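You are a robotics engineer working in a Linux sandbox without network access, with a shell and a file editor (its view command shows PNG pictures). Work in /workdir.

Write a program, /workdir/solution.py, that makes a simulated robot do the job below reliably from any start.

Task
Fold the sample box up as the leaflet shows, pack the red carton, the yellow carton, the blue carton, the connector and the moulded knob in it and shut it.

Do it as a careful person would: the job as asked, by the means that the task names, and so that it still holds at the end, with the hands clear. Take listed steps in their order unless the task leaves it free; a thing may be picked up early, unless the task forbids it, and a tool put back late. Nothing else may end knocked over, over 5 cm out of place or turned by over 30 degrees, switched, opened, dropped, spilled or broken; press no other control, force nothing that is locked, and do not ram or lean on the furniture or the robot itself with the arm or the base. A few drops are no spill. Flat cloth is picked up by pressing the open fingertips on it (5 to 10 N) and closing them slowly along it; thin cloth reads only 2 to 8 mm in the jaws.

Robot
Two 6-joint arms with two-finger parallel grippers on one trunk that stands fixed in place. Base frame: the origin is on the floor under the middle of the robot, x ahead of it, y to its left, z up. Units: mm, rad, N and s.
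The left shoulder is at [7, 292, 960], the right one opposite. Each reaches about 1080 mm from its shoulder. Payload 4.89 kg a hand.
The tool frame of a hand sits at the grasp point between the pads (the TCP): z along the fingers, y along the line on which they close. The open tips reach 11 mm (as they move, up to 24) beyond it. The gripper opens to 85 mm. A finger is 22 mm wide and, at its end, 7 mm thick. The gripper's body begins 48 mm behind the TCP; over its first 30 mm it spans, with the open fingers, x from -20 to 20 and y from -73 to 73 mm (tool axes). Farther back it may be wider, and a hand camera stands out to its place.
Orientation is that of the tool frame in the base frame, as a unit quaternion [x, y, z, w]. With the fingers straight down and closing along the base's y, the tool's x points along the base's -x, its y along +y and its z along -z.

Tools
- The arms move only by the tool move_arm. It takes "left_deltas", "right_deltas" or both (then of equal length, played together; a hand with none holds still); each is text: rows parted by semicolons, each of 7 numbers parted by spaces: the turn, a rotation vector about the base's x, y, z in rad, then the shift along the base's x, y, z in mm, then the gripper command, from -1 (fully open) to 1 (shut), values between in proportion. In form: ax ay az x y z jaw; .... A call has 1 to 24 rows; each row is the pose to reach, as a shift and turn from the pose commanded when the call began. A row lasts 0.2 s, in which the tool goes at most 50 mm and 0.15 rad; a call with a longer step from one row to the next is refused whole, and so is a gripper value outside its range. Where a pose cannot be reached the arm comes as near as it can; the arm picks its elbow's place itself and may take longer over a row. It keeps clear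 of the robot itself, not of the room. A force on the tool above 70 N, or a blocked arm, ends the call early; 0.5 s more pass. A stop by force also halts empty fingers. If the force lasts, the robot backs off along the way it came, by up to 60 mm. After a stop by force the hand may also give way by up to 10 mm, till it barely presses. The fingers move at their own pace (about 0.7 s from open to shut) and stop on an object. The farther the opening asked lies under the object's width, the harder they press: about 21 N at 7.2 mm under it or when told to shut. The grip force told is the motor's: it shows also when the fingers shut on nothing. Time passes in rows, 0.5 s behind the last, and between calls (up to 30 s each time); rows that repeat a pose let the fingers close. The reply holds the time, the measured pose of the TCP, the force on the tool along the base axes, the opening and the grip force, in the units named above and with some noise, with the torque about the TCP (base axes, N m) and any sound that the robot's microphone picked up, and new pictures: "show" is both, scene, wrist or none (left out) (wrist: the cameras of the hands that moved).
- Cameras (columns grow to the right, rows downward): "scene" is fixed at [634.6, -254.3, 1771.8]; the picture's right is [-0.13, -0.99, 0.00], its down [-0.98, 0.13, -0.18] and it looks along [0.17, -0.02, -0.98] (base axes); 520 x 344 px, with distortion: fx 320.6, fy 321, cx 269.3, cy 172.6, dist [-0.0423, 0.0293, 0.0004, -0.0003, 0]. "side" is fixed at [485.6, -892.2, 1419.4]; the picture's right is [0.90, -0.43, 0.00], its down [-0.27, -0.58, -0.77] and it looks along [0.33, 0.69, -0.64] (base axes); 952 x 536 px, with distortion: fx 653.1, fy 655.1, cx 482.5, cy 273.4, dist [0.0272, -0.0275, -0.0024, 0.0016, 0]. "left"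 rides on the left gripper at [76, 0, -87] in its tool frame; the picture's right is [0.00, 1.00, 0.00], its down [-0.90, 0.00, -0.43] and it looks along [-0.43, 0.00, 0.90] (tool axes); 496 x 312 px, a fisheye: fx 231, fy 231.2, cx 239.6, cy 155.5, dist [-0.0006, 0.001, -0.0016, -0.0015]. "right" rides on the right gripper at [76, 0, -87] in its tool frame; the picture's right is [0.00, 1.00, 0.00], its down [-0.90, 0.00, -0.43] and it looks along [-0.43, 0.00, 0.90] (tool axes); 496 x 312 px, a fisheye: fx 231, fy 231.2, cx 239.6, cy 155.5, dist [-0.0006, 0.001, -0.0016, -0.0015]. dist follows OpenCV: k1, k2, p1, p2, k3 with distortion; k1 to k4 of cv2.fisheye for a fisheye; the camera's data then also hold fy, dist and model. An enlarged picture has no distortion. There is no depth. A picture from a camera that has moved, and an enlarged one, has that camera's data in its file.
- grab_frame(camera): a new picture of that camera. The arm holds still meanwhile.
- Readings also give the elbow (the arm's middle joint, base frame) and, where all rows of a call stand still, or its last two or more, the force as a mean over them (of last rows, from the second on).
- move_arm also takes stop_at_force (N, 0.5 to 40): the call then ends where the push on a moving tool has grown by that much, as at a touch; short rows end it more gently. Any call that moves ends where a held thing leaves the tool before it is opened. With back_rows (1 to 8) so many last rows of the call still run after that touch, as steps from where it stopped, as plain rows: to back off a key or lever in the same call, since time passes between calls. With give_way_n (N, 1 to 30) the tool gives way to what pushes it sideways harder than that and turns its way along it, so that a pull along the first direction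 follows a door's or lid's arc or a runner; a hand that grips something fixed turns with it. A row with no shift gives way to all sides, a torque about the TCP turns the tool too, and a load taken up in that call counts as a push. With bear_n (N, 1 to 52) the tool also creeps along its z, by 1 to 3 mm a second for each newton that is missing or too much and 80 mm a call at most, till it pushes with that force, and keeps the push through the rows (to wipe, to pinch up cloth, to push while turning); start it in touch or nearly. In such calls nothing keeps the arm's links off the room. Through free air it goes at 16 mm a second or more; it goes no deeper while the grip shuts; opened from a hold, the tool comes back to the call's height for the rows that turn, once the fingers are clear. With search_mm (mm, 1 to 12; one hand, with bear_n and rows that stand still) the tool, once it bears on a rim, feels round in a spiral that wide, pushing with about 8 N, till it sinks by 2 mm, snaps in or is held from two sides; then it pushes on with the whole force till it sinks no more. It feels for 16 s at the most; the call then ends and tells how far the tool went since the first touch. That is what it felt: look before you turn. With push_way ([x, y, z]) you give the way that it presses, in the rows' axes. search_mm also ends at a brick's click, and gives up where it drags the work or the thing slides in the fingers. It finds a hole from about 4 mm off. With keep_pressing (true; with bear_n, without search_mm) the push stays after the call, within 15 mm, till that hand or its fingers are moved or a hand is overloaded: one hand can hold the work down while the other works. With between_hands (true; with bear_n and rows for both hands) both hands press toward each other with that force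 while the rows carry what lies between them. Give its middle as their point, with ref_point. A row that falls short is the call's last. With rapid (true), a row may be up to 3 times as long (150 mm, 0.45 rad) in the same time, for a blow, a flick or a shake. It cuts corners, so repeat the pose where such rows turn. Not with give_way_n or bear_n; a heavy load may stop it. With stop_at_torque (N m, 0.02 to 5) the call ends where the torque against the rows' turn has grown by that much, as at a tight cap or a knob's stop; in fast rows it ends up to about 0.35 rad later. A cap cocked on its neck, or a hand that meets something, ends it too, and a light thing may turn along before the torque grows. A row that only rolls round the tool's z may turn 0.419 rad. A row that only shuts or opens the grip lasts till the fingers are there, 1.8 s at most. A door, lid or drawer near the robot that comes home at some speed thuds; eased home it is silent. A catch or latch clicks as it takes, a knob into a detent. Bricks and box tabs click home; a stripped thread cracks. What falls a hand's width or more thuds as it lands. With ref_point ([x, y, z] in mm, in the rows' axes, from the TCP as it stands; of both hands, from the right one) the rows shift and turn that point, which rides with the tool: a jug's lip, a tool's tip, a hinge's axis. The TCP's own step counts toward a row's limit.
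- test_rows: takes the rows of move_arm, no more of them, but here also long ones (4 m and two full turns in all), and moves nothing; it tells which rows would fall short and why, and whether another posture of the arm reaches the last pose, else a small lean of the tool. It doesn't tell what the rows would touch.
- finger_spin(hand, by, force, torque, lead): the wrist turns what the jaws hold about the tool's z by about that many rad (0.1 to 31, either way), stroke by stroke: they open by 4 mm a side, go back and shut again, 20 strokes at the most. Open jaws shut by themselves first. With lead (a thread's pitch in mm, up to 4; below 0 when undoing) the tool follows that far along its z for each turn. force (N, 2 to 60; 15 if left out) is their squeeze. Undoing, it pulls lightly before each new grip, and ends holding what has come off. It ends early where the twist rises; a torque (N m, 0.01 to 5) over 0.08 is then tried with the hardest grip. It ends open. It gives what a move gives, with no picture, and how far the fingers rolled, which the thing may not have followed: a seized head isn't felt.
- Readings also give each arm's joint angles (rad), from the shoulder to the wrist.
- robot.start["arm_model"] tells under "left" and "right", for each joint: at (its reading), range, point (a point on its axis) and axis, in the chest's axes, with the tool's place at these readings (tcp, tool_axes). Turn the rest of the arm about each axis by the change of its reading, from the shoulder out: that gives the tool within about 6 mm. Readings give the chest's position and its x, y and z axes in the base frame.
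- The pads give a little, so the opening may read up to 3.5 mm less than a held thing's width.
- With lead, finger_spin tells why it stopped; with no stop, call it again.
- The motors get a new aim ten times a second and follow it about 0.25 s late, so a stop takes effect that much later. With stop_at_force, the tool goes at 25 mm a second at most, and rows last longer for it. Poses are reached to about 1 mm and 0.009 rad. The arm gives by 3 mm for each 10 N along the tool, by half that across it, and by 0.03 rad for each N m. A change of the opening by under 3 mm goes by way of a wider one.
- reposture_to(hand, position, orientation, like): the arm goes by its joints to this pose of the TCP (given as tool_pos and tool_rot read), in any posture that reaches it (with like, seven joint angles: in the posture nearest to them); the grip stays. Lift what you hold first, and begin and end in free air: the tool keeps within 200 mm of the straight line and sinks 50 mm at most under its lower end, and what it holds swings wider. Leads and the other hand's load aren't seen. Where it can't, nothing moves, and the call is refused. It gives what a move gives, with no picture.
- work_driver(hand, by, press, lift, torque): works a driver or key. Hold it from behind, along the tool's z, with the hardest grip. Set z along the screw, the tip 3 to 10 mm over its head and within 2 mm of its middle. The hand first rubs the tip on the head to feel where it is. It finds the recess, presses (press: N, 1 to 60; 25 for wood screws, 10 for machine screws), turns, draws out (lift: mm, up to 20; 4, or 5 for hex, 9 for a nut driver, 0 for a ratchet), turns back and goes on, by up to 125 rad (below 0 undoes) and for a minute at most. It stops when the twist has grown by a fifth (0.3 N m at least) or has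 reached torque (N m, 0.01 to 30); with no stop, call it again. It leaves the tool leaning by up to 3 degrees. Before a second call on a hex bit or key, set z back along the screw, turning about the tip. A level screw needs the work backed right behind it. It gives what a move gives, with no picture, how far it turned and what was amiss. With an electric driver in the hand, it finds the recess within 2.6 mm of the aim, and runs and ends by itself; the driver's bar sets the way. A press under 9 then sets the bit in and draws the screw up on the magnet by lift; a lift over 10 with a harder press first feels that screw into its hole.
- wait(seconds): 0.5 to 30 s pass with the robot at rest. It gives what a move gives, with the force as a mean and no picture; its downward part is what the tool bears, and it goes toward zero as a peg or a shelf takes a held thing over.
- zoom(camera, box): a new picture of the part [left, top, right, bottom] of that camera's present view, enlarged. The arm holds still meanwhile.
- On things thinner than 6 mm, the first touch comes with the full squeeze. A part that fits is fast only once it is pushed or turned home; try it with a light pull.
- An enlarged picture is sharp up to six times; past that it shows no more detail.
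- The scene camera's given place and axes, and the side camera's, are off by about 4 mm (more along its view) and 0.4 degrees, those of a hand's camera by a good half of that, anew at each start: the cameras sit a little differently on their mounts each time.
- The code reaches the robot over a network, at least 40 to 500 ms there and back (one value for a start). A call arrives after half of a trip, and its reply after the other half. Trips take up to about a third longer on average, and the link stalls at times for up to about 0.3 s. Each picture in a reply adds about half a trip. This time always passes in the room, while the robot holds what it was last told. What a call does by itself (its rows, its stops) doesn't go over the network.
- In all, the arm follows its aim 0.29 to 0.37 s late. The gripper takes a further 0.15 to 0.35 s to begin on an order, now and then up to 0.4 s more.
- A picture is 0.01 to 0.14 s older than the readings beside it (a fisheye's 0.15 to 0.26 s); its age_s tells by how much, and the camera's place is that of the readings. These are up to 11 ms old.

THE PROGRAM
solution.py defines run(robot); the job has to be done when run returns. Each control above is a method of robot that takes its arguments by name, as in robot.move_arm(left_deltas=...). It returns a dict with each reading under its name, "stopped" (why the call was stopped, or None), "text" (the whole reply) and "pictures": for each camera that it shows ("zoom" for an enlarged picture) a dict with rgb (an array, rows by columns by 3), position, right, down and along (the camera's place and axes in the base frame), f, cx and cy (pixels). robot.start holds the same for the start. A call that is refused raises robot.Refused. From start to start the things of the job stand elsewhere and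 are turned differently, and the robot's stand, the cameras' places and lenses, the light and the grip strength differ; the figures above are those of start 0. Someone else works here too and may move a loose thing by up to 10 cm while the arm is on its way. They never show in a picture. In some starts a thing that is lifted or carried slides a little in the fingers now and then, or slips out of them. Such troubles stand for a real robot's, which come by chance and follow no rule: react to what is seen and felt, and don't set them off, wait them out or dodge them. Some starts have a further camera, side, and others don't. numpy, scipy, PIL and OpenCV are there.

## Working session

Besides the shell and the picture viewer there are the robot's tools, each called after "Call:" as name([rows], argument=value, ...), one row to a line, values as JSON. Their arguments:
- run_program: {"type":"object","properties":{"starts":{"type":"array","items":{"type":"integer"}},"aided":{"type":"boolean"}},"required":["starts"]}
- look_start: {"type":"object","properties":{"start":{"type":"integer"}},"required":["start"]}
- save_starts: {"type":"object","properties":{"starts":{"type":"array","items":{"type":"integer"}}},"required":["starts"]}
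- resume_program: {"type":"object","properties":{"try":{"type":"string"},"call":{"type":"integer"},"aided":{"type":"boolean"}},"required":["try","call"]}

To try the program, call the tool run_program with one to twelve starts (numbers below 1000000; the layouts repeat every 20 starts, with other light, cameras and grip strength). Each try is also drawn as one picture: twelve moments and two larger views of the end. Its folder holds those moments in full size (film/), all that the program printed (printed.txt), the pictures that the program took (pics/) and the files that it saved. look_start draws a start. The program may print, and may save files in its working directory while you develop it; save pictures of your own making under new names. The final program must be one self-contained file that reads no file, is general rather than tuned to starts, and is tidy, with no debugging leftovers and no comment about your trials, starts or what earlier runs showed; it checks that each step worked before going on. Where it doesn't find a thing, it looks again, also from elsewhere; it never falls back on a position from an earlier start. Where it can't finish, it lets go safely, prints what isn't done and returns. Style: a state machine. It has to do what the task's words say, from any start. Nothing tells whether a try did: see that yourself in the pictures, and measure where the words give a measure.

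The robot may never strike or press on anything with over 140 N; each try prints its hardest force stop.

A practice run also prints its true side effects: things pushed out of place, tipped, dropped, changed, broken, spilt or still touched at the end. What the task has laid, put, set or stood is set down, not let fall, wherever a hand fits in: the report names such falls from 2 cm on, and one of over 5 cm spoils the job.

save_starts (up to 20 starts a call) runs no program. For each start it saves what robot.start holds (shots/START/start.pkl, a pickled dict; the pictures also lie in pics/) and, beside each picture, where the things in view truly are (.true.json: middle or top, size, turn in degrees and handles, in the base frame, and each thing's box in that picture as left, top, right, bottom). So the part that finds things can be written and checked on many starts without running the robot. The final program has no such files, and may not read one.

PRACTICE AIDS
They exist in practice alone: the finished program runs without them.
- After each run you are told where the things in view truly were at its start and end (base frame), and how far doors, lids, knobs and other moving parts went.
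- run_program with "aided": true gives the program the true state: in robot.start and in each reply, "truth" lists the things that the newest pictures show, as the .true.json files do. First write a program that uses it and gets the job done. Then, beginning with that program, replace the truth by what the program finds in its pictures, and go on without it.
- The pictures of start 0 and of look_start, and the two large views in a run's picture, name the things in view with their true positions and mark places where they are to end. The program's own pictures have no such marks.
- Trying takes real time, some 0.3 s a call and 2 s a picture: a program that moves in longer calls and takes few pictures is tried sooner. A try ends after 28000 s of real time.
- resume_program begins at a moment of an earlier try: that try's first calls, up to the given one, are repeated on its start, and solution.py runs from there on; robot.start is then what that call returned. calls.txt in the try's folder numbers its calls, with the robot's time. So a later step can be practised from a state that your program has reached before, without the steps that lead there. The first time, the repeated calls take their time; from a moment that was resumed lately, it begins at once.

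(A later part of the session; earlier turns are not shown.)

```bash
cd /workdir && wc -l src/*.py && cat b.sh mk.sh lg.sh
```

```text
  599 src/job.py
   99 src/model.py
  251 src/motion.py
  107 src/paths.py
  302 src/vision.py
 1358 total
#!/bin/bash
# ./b.sh "OPT dict" [state pickle to resume]
cd /workdir
python3 - "$1" "$2" > dev/opt.py <<'P'
import sys,os
print('OPT='+sys.argv[1])
if sys.argv[2]: print('OPT.update(call=%d,resume=%r)'%(int(os.path.basename(sys.argv[2])[1:4]),open(sys.argv[2],'rb').read()))
P
./mk.sh src/motion.py src/model.py src/vision.py src/paths.py src/job.py dev/opt.py dev/hooks.py
#!/bin/bash
cd /workdir; cat "$@" > solution.py; python3 -c "import ast;ast.parse(open('solution.py').read())"
#!/bin/bash
cd /workdir; for d in $(ls -d runs/*|tail -${1:-1}); do echo $d; python3 dev/brief.py $d/log.txt; done; date
```

```bash
cd /workdir && cat src/job.py
```

```text
# ---------------------------------------------------------------- the job

USUAL_HEIGHT = 750.0
# How far the middle of the floor lies from the table's front edge while these parts are folded.
FOR_SIDES, FOR_FRONT, FOR_LID = 10.0, 92.0, 165.0
EARS = [('ear', s, end) for s in (1, -1) for end in (-1, 1)]
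# Where each thing goes in the box: u, v and the turn of its length.
SLOTS = {'red carton': (48, 20, 0), 'yellow carton': (0, 20, 0), 'blue carton': (-48, 20, 0),
         'connector': (28, -23, 0), 'moulded knob': (-40, -22, 90)}
INSIDE = [(-77, -49), (77, -49), (77, 56), (-77, 56)]


class Job:
    """Each state looks, checks how far its step has got, does the next piece of it and names the next state."""

    def __init__(self, robot):
        self.arms, self.scene = Arms(robot), robot.start['pictures']['scene']
        self.mounts = {camera: np.zeros(6) for camera in MOUNT_SPREAD}
        ahead = self.scene['along'] * (USUAL_HEIGHT - self.scene['position'][2]) / self.scene['along'][2]
        self.box = Box(self.scene['position'] + ahead, 0)
        self.edge = Frame(self.box.origin - 200 * level(heading(self.box.origin)), heading(self.box.origin) - 90)
        self.ends = (-300, 300)
        (self.near, self.far), self.first_poses = HANDS, dict(self.arms.aim)
        self.things, self.unsure, self.station, self.locked, self.last_look = {}, [], 0.0, False, None

    # ------------------------------------------------------------ getting about

    @property
    def table(self):
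        return self.box.origin[2]

    @property
    def outward(self):
        return self.edge.yaw - 90

    @property
    def headroom(self):
        return max(self.table + 110, self.box.corners()[:, 2].max() + 45)

    def side(self, hand):
        """The side of the box, along its u, on which this hand works."""
        return int(np.sign((self.arms.base[hand] - self.arms.base[OTHER[hand]]) @ self.box.way(1, 0)))

    def hand_at(self, s):
        return next(hand for hand in HANDS if self.side(hand) == s)

    def lift(self, *hands):
        self.arms.move({h: [self.arms.aim[h].raised(self.headroom)] for h in hands})
        self.arms.settle(*hands)

    def go(self, goals, look=False):
        """Brings each hand over the work and down to its pose. With look, returns what their cameras see there."""
        top = self.headroom
        self.arms.move({h: [self.arms.aim[h].raised(top), pose.raised(top)] + [pose] * 3 for h, pose in goals.items()},
                       show='wrist' if look else None)
        self.arms.settle(*goals)
        return [self.view(h, self.arms.reading['pictures'][h]) for h in goals] if look else None

    def reaching(self, hand, pose):
        """The pose, leaning toward the shoulder if the arm needs it."""
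        return self.arms.within_reach(hand, lambda lean: [pose.but(lean=pose.lean + lean)],
                                      self.arms.homeward(hand, pose.tip))[0]

    def aside(self, hand):
        """A pose that leaves the work free: the one in which the hand began, drawn in toward its shoulder."""
        pose = self.first_poses[hand]
        spare = max(0, apart(pose.tip, self.arms.base[hand]) - 440)
        return pose.shifted(spare * self.arms.homeward(hand, pose.tip)).but(width=self.arms.aim[hand].width)

    def lookout(self, hand, target, spin=0):
        way = self.outward + (-70 if hand == 'left' else 70)
        tip = [*(target + 115 * level(way))[:2], max(self.table + 160, self.headroom)]
        return self.reaching(hand, Pose(tip, way + spin))

    def let_go(self):
        """Sets down what a hand holds, opens it and draws both hands back."""
        arms = self.arms
        for hand in HANDS:
            arms.settle(hand)
            pose = arms.aim[hand]
            if pose.asked < pose.width - 2:
                if arms.width(hand) > 2 and arms.bearing(hand) < 5:
                    arms.move({hand: [pose.but(tip=[*pose.tip[:2], self.table + 2])]}, step=4, stop_at_force=6)
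                arms.move({hand: [arms.aim[hand].but(width=pose.width + 12)] * 4})
            if pose.tip[2] < self.headroom:
                arms.move({hand: [arms.aim[hand].shifted(-60 * pose.R[:, 2])]}, step=20)
        self.lift(*HANDS)

    # ------------------------------------------------------------ looking

    def view(self, camera, picture=None):
        picture = picture or self.arms.call('grab_frame', camera=camera)['pictures'][camera]
        top = grid(self.edge, np.arange(self.ends[0] + 20, self.ends[1] - 20, 15.0), np.arange(15, 430, 15.0))
        return View(camera, picture, self.mounts[camera], top.reshape(-1, 3))

    def overview(self):
        self.go({h: self.aside(h) for h in HANDS})
        return self.view('scene')

    def look(self):
        """Finds the box and the angles of its creases with both hand cameras."""
        if self.last_look == self.arms.calls:
            return self.box
        for attempt in range(2):
            corners = self.box.corners()
            target = (corners.min(0) + corners.max(0)) / 2
            views = self.go({h: self.lookout(h, target) for h in HANDS}, look=True)
            box, share = read_box(views, self.box, self.unsure)
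            if share > 0.45:
                self.box, self.unsure, self.last_look = box, [], self.arms.calls
                return box
            self.box = search_box(self.overview(), self.box, 200)[1]
        raise Setback('the box is not to be seen')

    def approach(self, goals):
        """Goes to poses just off the box and makes sure that it is still there."""
        box, share = fit_box(self.go(goals, look=True), self.box, reaches=(6, 3))
        if share < 0.25 or apart(box.origin, self.box.origin) > 4:
            raise Setback('the box has moved')

    def expect(self, folds):
        """Notes the angles that a step should leave, to be checked at the next look."""
        self.box, self.unsure = self.box.folded(folds), self.unsure + list(folds)

    def find_things(self, views, names):
        places = grid(self.edge, np.arange(self.ends[0] + 10, self.ends[1] - 10, 4.0), np.arange(8, 480, 4.0))
        for name in names:
            score, thing = max((search_thing(view, name, places) for view in views), key=lambda found: found[0])
            self.things.pop(name, None)
            if score > 0.2:
                self.things[name] = thing

    def look_at(self, hand, name):
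        """Finds a thing with a hand's camera, near where it was or else anywhere on the table."""
        for attempt in range(2):
            if name in self.things:
                thing = self.things[name]
                way = self.arms.homeward(hand, thing.origin)
                over = Pose(thing.origin + 30 * way, heading(way), width=60).raised(self.headroom + 20)
                view, = self.go({hand: self.reaching(hand, over)}, look=True)
                steps = np.arange(-140, 141, 4.0)
                score, thing = search_thing(view, name, grid(Frame(thing.origin, 0), steps, steps))
                if score > 0.25:
                    self.things[name] = self.resting(view, thing)
                    return self.things[name]
            self.find_things([self.overview()], [name])
        raise Setback(f'the {name} is not to be seen')

    def resting(self, view, thing):
        """The thing, fitted anew on what it lies on."""
        on_card = clearance(self.box.outlines()['floor'], [thing.origin]) < 0
        origin = [*thing.origin[:2], self.table + CARD * on_card]
        return fit_thing(view, thing.at(Frame(origin, thing.yaw)), 5)[1]

    # ------------------------------------------------------------ states: getting ready

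    def find(self):
        """Finds the blank, the table's edges and the things in the scene camera's picture."""
        view = self.overview()
        score, box = search_box(view, self.box, 400)
        if score < 0.6:
            raise Setback('the blank is not to be seen')
        self.box = fit_box([view], box, height=40, reaches=(5, 3, 3))[0]
        self.near, self.far = sorted(HANDS, key=lambda h: apart(self.arms.base[h], self.box.origin))
        self.edge = Frame(self.box.origin, heading(self.box.origin) - 90)
        self.edge = find_edge([view], self.edge, np.arange(-50, 51, 1.5), np.arange(-300, 301, 8.0),
                              np.arange(-330, -40, 3.0))[1]

        self.go({self.near: self.reaching(self.near, Pose(self.box.point(0, 0, 40), self.outward))})
        self.arms.press([self.near], 8)
        height = self.arms.pose(self.near).tip[2] - CARD
        self.lift(self.near)
        self.box, self.edge = (Box(view.onto_table(self.box.origin, height), self.box.yaw),
                               Frame(view.onto_table(self.edge.origin, height), self.edge.yaw))
        self.ends = (find_side(view, self.edge, -1), find_side(view, self.edge, 1))
        return 'calibrate'

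    def calibrate(self):
        """Uses the flat blank to find how the cameras sit on their mounts, then finds the edge and the things."""
        middle = self.box.point(0, 40)
        views = [view for spin in (-75, 0, 75)
                 for view in self.go({h: self.lookout(h, middle, spin * self.side(h)) for h in HANDS}, look=True)]
        scene, mounts = self.overview(), dict(self.mounts)
        box, share = fit_box(views + [scene], fit_box(views, self.box)[0], mounts=mounts, reaches=(8, 5, 3, 3))
        if share < 0.6:
            raise Setback('the pictures of the blank do not agree')
        self.box, self.mounts = box, mounts
        self.edge = find_edge(views, self.edge, np.arange(-3, 3.1, 0.25), np.arange(-260, 261, 5.0),
                              np.arange(-25, 25, 1.0))[1]
        self.find_things([scene] + views[2:4], SIZES)
        return 'make_room'

    def plan_drag(self, along):
        """The best way for the blank to this place along the edge: its cost, its frames and the things in its way."""
        goal, outline = Frame(self.edge.point(along, FOR_SIDES), self.edge.yaw), Box((0, 0, 0), 0).corners()
        later = [Frame(goal.point(0, v), goal.yaw) for v in (40, FOR_FRONT - FOR_SIDES + 5)]
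        stretch = apart(self.arms.base[self.far], later[-1].origin)
        plans = []
        for lead in (1.0, 0.4, 2.5):
            frames = route(self.box, goal, wrap(goal.yaw - self.box.yaw), lead)
            gaps = {name: clearance(outline, np.concatenate([f.local(thing.footprint()) for f in frames + later]))
                    for name, thing in self.things.items()}
            depth = [self.edge.local(f.origin + outline @ f.R.T)[:, 1].max() for f in frames]
            cost = (sum(np.interp(gap, [6, 7, 25], [120, 25, 0]) for gap in gaps.values())
                    + 0.02 * max(0, stretch - 865) ** 2 + 0.1 * apart(goal.origin, self.box.origin)
                    + 5 * max(0, max(depth) - max(420, depth[0])))
            plans.append((cost, frames, frames + later, [name for name, gap in gaps.items() if gap < 7]))
        return min(plans, key=lambda plan: plan[0])

    def make_room(self):
        """Chooses the place at the table's edge, moves things out of the blank's way and drags it there."""
        alongs = np.arange(self.ends[0] + 150, self.ends[1] - 150, 10.0)
        _, frames, swept, blocking = min(map(self.plan_drag, alongs), key=lambda plan: plan[0])
        if blocking:
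            self.put_aside(blocking[0], np.concatenate([self.box.at(frame).corners() for frame in swept]))
            return 'make_room'
        self.station = self.edge.local(frames[-1].origin)[0]
        self.drag(frames)
        return 'sides'

    def drag(self, frames):
        """Slides the flat blank through the frames with a fingertip pressed on each side flap."""
        arms, start, paths = self.arms, self.box, {}
        for hand in HANDS:
            s = self.side(hand)
            tips = [frame.point(104 * s, 0, CARD + 8) for frame in frames]
            tips[-1] = tips[-1] + 0.03 * (tips[-1] - tips[0])
            facing = heading(start.way(s, 0) + frames[-1].way(s, 0))
            paths[hand] = arms.within_reach(hand, lambda lean: [Pose(tip, facing, lean) for tip in tips],
                                            arms.homeward(hand, start.origin))
        self.approach({h: path[0].shifted(UP * 45) for h, path in paths.items()})
        arms.move({h: path[:1] for h, path in paths.items()})
        arms.press(HANDS, 9)
        self.box = start.at(frames[-1])
        arms.move({h: path[1:] for h, path in paths.items()}, bear_n=9, push_way=[0, 0, -1])
        self.lift(*HANDS)

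    def carry(self, goal, height=0):
        """Takes the box by a raised wall to the goal, sliding it or this high over the table."""
        arms, hand, box = self.arms, self.near, self.box
        if self.locked:
            grip = Pose(box.point(0, -60.7, 14 if height else 25), box.yaw, width=9, asked=0)
            over = grip.but(width=26)
        else:
            hand = max((self.near, self.far), key=lambda h: box.folds['side', self.side(h)] > 60)
            grip = Pose(box.point(86.5 * self.side(hand), 0, 10), box.yaw - 90, width=3, asked=0)
            over = Pose(box.point(92 * self.side(hand), 0, 10), box.yaw - 90, width=32)
        spin = wrap(goal.yaw - box.yaw)
        ways = [(flip, route(box, goal, turned)) for flip in (0, 180)
                for turned in ([spin] if abs(spin) < 150 else [spin, spin - 360 * np.sign(spin)])]
        poses = lambda flip, frames: [grip.but(facing=grip.facing + flip).carried(box, frame) for frame in frames]
        flip, frames = min(ways, key=lambda way: np.abs(np.unwrap([arms.roll(hand, p) for p in poses(*way)],
                                                                  period=360)).max())
        path, over = poses(flip, frames), over.but(facing=over.facing + flip)
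        self.approach({hand: over.raised(self.table + 62), OTHER[hand]: self.aside(OTHER[hand])})
        arms.move({hand: [over] + path[:1] * 4})
        if abs(arms.width(hand) - grip.width) > 0.3 * grip.width + 1:
            raise Setback('the wall is not in the jaws')
        self.things.update({name: thing.at(Frame(goal.point(*box.local(thing.origin)), thing.yaw + spin))
                            for name, thing in self.things.items() if self.is_packed(name)})
        self.box = box.at(goal)
        # Lifted, the box is held tilted so that its lid stays clear of the table.
        arms.move({hand: [p.but(lean=frame.way(0, -4 if height else 0)).shifted(UP * height)
                          for p, frame in zip(path, frames)]}, carrying=True)
        arms.move({hand: [path[-1].shifted(UP * height / 7), path[-1]] + [path[-1].but(width=over.width)] * 4}, step=10)
        self.lift(hand)

    def in_place(self, distance, slack, turned=0):
        """Whether the box lies at this distance from the edge; if it does not, it is brought there."""
        goal = Frame(self.edge.point(self.station, distance), self.edge.yaw + turned)
        across, along, _ = np.abs(goal.local(self.box.origin))
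< truncated lines 273-326 >
...P * 45), hand: over(paths[0][0])})
        self.hold_down(OTHER[hand], hold)
        for ear, path in zip(ears, paths):
            self.expect({ear: 80})
            arms.move({hand: [over(path[0])] + path[:-3]})
            arms.call('wait', seconds=2)
            arms.move({hand: path[-3:] + [over(path[-1])]})
        self.lift(*HANDS)
        return 'ears'

    def front_wall(self):
        """Raises the front wall, rolls the inner wall over the ears and presses its tabs into their slots."""
        box, arms = self.look(), self.arms
        if self.locked:
            return 'turn_round'
        if not self.in_place(FOR_FRONT, 15):
            return 'front_wall'

        # The holder keeps a side wall upright, so that its ear stops the front wall.
        def side_pinch(hand, u, z, width, asked=None):
            s = self.side(hand)
            return Pose(box.point(u * s, 12, z), self.outward, box.way(2.5 * s, 0), width, asked)

        holder = self.far if arms.stretch(self.far, [side_pinch(self.far, 92, 7, 3)]) < REACH + 8 else self.near
        hand, s = OTHER[holder], -self.side(holder)
        hover, rise, roll = front_path(box, s)
        self.approach({holder: side_pinch(holder, 92, 60, 32), hand: hover})
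        arms.move({holder: [side_pinch(holder, 92, 7, 32)] + [side_pinch(holder, 86.5, 6, 3, 0)] * 4})
        arms.press([holder], 30, keep=True)
        clicks = arms.clicks
        arms.move({hand: rise})
        arms.move({hand: roll}, step=8)
        arms.move({hand: [front_pinch(box, s, 90, 8)] * 3})
        for stage in (((100, 6), (112, 3), (125, 1)), ((135, 0), (145, 0), (155, 0)), ((165, 0), (180, 0))):
            arms.move({hand: [front_pinch(box, s, *x) for x in stage]}, step=4, stop_at_force=25)
        shut = front_pinch(box, s, 180).but(asked=0)
        arms.move({hand: [shut] * 4})
        arms.move({hand: [shut.shifted(-UP * 10)]}, step=3, stop_at_force=30)

        arms.move({holder: [arms.aim[holder].but(width=25)] * 3})
        self.lift(holder)
        thumb = Pose(box.point(-48 * s, -59, 56), self.outward, box.way(-30 * s, 0))
        self.go({holder: thumb})
        arms.move({hand: [arms.aim[hand].but(width=9, asked=8)] * 2})
        for _ in range(2):
            arms.press([holder], 46, keep=True)
        self.locked = arms.clicks > clicks
        arms.move({hand: [arms.aim[hand].but(width=30)] * 3})
        self.lift(hand)
        self.lift(holder)
        self.box = box.folded({name: 89 for name in [('side', 1), ('side', -1), ('ear', 1, -1), ('ear', -1, -1),
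                                                     'front', 'top', 'inner']})
        if not self.locked:
            raise Setback('the tabs have not clicked home')
        return 'front_wall'

    def turn_round(self):
        """Turns the tray so that the lid overhangs the table's edge."""
        box = self.look()
        goal = Frame(self.edge.point(self.station, FOR_LID), self.edge.yaw + 180)
        if abs(wrap(goal.yaw - box.yaw)) < 30:
            return 'lid_flaps'
        self.carry(goal, 28)
        return 'turn_round'

    def lid_flaps(self):
        box = self.look()
        flat = [h for h in (self.far, self.near) if box.folds['wing', self.side(h)] < 70]
        if not flat and box.folds['tuck'] > 25:
            return 'back_wall'
        if self.in_place(FOR_LID, 11, turned=180):
            hand = flat[0] if flat else self.near
            s, hold = self.side(hand), self.holder(OTHER[hand], self.edge.local(box.origin)[1] - 20)
            if flat:
                self.sweep(hand, hold, ('wing', s), leaves=91, seconds=4, along=193, top=170, facing=self.outward,
                           lean=45)
            else:
                self.sweep(hand, hold, 'tuck', leaves=46, seconds=2, along=25 * s, top=115,
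                           facing=heading(box.way(s, 0)), lean=40)
        return 'lid_flaps'

    def back_wall(self):
        box, arms = self.look(), self.arms
        if box.folds['back'] > 25:
            return 'pack'
        if self.in_place(FOR_LID, 13, turned=180):
            hand, s = self.far, self.side(self.far)
            hold = Pose(box.point(-20 * s, -5, 10), heading(box.way(-0.5 * s, -1)), box.way(-20 * s, -10))
            path = back_path(box, s)
            outside = path[0].shifted(box.way(55 * s, 15, -4))
            self.approach({self.near: hold.shifted(UP * 45), hand: outside.raised(self.table + 60)})
            self.hold_down(self.near, hold)
            self.expect({'back': 42, 'lid': 5})
            arms.move({hand: [outside, path[0].shifted(-UP * 4)]})
            arms.move({hand: path}, step=25)
            arms.call('wait', seconds=3)
            arms.move({hand: [path[-1].shifted(box.way(40 * s, 40)), path[-1].shifted(box.way(90 * s, 50, 40))]})
            self.lift(*HANDS)
        return 'back_wall'

    # ------------------------------------------------------------ states: packing

    def obstacles(self, but):
        return np.concatenate([placed_rim(self.box, slice(None), RIM_PLACES)]
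                              + [thing.rim() for name, thing in self.things.items() if name != but])

    def grasp(self, hand, thing):
        """The grip from above with the most room and the least lean: its cost and its pose, with the jaws open."""
        arms, obstacles, grips = self.arms, self.obstacles(thing.name), []
        for yaw in thing.yaw + np.arange(0, 360, 30 if thing.round else 90):
            across = not thing.round and abs(wrap(yaw - thing.yaw, 180)) > 45
            home, along = arms.homeward(hand, thing.origin), level(yaw)
            way = unit(along * np.sign(home @ along + 1e-6) + 0.4 * home)
            for spare in (20, 10):
                width = thing.size[0 if across else 1] + spare
                # A leaning finger's lower corner needs room over the table.
                at = lambda lean: [Pose(thing.point(0, 0, 4 + 0.2 * np.linalg.norm(lean)) + 0.1 * lean, yaw, lean, width)]
                pose, = arms.within_reach(hand, at, way, 40)
                gap = min(pose.shifted(UP * z).gap(obstacles) for z in range(0, 150, 12))
                grips.append((np.linalg.norm(pose.lean) + 25 * across + (20 - spare) / 2 + 12 * max(0, 5 - gap)
                              + 0.03 * abs(arms.roll(hand, pose)) + 3 * max(0, abs(arms.roll(hand, pose)) - 130)
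                              + 10 * max(0, arms.stretch(hand, [pose]) - REACH), pose))
        return min(grips, key=lambda grip: grip[0])

    def pick(self, hand, name):
        """Grips a thing and lifts it. Returns the pose in which the hand gripped it."""
        arms, thing = self.arms, self.look_at(hand, name)
        over = self.grasp(hand, thing)[1].shifted(UP * 60)
        view, = self.go({hand: over}, look=True)
        score, thing = fit_thing(view, thing, 8)
        pose = self.grasp(hand, thing)[1]
        if score < 0.25:
            raise Setback(f'the {name} has moved')
        self.things[name] = thing
        width = thing.size[0 if abs(wrap(pose.facing - thing.yaw, 180)) > 45 else 1]
        grip = pose.but(width=width, asked=0)
        arms.move({hand: [pose.shifted(UP * 60), pose.shifted(UP * 25), pose]}, step=25)
        arms.move({hand: [grip] * 5})
        if abs(arms.width(hand) - width + 1.5) > 5:
            raise Setback(f'the {name} is not in the jaws')
        return grip

    def put(self, hand, name, grip, stations, goal):
        """Carries the gripped thing through the stations, each a place and a height, and sets it down at the goal."""
        arms, thing = self.arms, self.things[name]
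        ends = [grip.carried(thing, Frame(goal.origin, goal.yaw + flip)) for flip in (0, 180)]
        end = min(ends, key=lambda p: abs(arms.roll(hand, p)) + max(0, arms.stretch(hand, [p]) - REACH))
        path = [self.reaching(hand, grip.but(tip=[*place[:2], grip.tip[2] + z])) for place, z in stations]
        arms.move({hand: path + [end.shifted(UP * (stations[-1][1] - goal.origin[2] + thing.origin[2]))] * 2},
                  carrying=True)
        self.things[name] = thing.at(goal)
        if not arms.move({hand: [end.shifted(UP * 24)]}, step=20, carrying=True):
            arms.move({hand: [end.shifted(-UP * 4)]}, step=4, carrying=True, stop_at_force=4)
        arms.move({hand: [arms.aim[hand].but(width=grip.width + 8)] * 4})
        self.lift(hand)

    def put_aside(self, name, keep_clear):
        """Moves a thing to a free place that the nearer hand reaches well."""
        thing = self.things[name]
        hand = min(HANDS, key=lambda h: self.grasp(h, thing)[0] + 3 * (h == self.far))
        self.go({OTHER[hand]: self.aside(OTHER[hand])})
        grip = self.pick(hand, name)
        thing, others = self.things[name], [t for n, t in self.things.items() if n != name]
        places = grid(self.edge, np.arange(self.ends[0] + 45, self.ends[1] - 45, 10.0), np.arange(45, 380, 10.0))

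        def cost(place):
            room = min([clearance(keep_clear, [place]) + 10] + [apart(place, t.origin) - 15 for t in others])
            return (apart(place, thing.origin) + 20 * max(0, 60 - room)
                    + sum(5 * max(0, apart(place, self.arms.base[h]) - 895) for h in (hand, self.near)))

        goal = Frame(min(places.reshape(-1, 3), key=cost), thing.yaw)
        self.put(hand, name, grip, [(thing.origin, 28)], goal)

    def is_packed(self, name):
        thing = self.things.get(name)
        return bool(thing) and max(clearance(INSIDE, [p]) for p in self.box.local(thing.footprint())) < 2

    def pack(self):
        box, hand = self.look(), self.near
        loose = [name for name in SIZES if not self.is_packed(name)]
        if not loose:
            return 'shut'
        name = loose[0]
        if name not in self.things:
            self.look_at(hand, name)
        if self.grasp(hand, self.things[name])[0] > 24 and apart(self.things[name].origin, self.arms.base[hand]) > 900:
            self.put_aside(name, box.corners())
            return 'pack'
        self.go({self.far: self.aside(self.far)})
        grip = self.pick(hand, name)
        thing, (u, v, yaw), s = self.things[name], SLOTS[name], self.side(self.far)
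        across = abs(wrap(grip.facing - thing.yaw, 180)) > 45
        goal = Frame(box.point(u * s, v, CARD), box.yaw + yaw + (thing.yaw - grip.facing) * thing.round)
        # The thing travels low and round the raised lid.
        here = box.local(thing.origin)
        wide = np.sign(here[0]) * max(abs(here[0]), 195)
        stations = [(thing.origin, 28)] + [(box.point(wide, v), 28) for v in (here[1], 0) if here[1] > 30]
        gate = box.point(np.clip(here[0], -140, 140), np.clip(here[1], -115, 0))
        self.put(hand, name, grip, stations + [(gate, 40), (gate, 58)], goal)
        self.look_at(hand, name)
        return 'pack'

    # ------------------------------------------------------------ states: shutting

    def shut(self):
        """One hand brings the lid over and bends its tuck in; the other keeps the box from sliding."""
        box, arms, hand, helper = self.look(), self.arms, self.near, self.far
        if box.folds['back'] + box.folds['lid'] > 165:
            return 'done'
        s = self.side(hand)
        goal = Frame([757, -171 if hand == 'right' else 171, self.table], 90)
        if apart(goal.origin, box.origin) > 30 or abs(wrap(goal.yaw - box.yaw)) > 8:
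            self.carry(goal)
            return 'shut'
        push = [lid_push(box, s, *x) for x in ((40, 4, 14, 15), (52, 5, 14, 15), (65, 6, 15, 15), (78, 7, 16, 18),
                                               (90, 9, 18, 25), (90, 19, 24, 32), (90, 30, 30, 35))]
        behind = push[0].shifted(box.way(0, 18, -6))
        self.approach({helper: wall_pinch(box, -s, 60, 30), hand: behind.raised(self.headroom)})
        arms.move({helper: [wall_pinch(box, -s, 31, 30)] + [wall_pinch(box, -s, 31, 9, 0)] * 4})
        if not 4 < arms.width(helper) < 14:
            raise Setback('the front wall is not in the jaws')
        self.expect({'back': 88, 'lid': 92, 'tuck': 86})
        arms.move({hand: [behind] + push + [lid_cradle(box, s, 42, 38, 36, 20, 4), lid_cradle(box, s, 43, 50, 36, 16, 4)]},
                  step=25)

        # The helper changes to behind the back wall, out of the way of the wings.
        backstop = lambda u, v, z: Pose(box.point(-u * s, v, z), heading(box.way(0, 1)), box.way(0, 32), 70)
        arms.move({helper: [wall_pinch(box, -s, 31, 20)] * 3 + [wall_pinch(box, -s, 45, 20).shifted(box.way(-12 * s, 0)),
                                                                wall_pinch(box, -s, 80, 20).shifted(box.way(-90 * s, -10))]})
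        arms.settle(helper)
        arms.move({hand: [lid_cradle(box, s, lid, 50, *x) for lid, *x in ((48, 38, 17, 4), (53, 40, 18, 3), (58, 42, 19, 2),
                                                                         (63, 44, 20, 1), (68, 45, 20, 0))],
                   helper: [backstop(200, 0, 90), backstop(200, 110, 60)]})
        arms.move({helper: [backstop(20, 100, 31)] + [backstop(20, 78, 31)] * 2})

        held = box.at(Frame(box.point(0, 3), box.yaw))
        for stage in ((68, 70, 42, 21), (68, 95, 37, 21), (68, 110, 34, 21), (68, 124, 32, 21),
                      (74, 120, 32, 21), (79, 116, 34, 18), (83, 110, 40, 11)):
            arms.move({hand: [lid_cradle(held, s, *stage)] * 2}, step=5)
        arms.move({hand: [straddle(held, s, (-10, 51), (-58, 52)), straddle(held, s, (-15, 43), (-66, 50))]},
                  step=4, stop_at_force=15)
        arms.call('wait', seconds=3)
        off = arms.aim[hand].shifted(UP * 25)
        arms.move({hand: [off, off.shifted(box.way(160 * s, 0, 100))]})
        arms.move({helper: [backstop(20, 100, 35), backstop(200, 110, 130)]})
        arms.call('wait', seconds=4)
        return 'shut'


STEPS = {'find': 'finding the blank', 'calibrate': 'measuring the blank', 'make_room': 'bringing the blank to the edge',
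         'sides': 'raising the sides', 'ears': 'turning the ears in', 'front_wall': 'locking the front wall',
         'turn_round': 'turning the tray round', 'lid_flaps': 'raising the flaps of the lid',
         'back_wall': 'raising the back wall', 'pack': 'packing the things', 'shut': 'shutting the lid'}
VISITS = {'pack': 16, 'lid_flaps': 11, 'sides': 10}


def run(robot):
    job, state, visits = Job(robot), 'find', Counter()
    while state != 'done':
        visits[state] += 1
        if visits[state] > VISITS.get(state, 7):
            names = list(STEPS)
            print('Not done:', ', '.join(STEPS[name] for name in names[names.index(state):]) + '.')
            break
        try:
            state = getattr(job, state)()
        except (Setback, robot.Refused) as trouble:
            print(f'Trouble in {STEPS[state]}: {trouble}')
            try:
                job.let_go()
            except (Setback, robot.Refused) as more:
                print(f'Trouble in letting go: {more}')
    else:
        print('The box is folded, packed and shut.')
```

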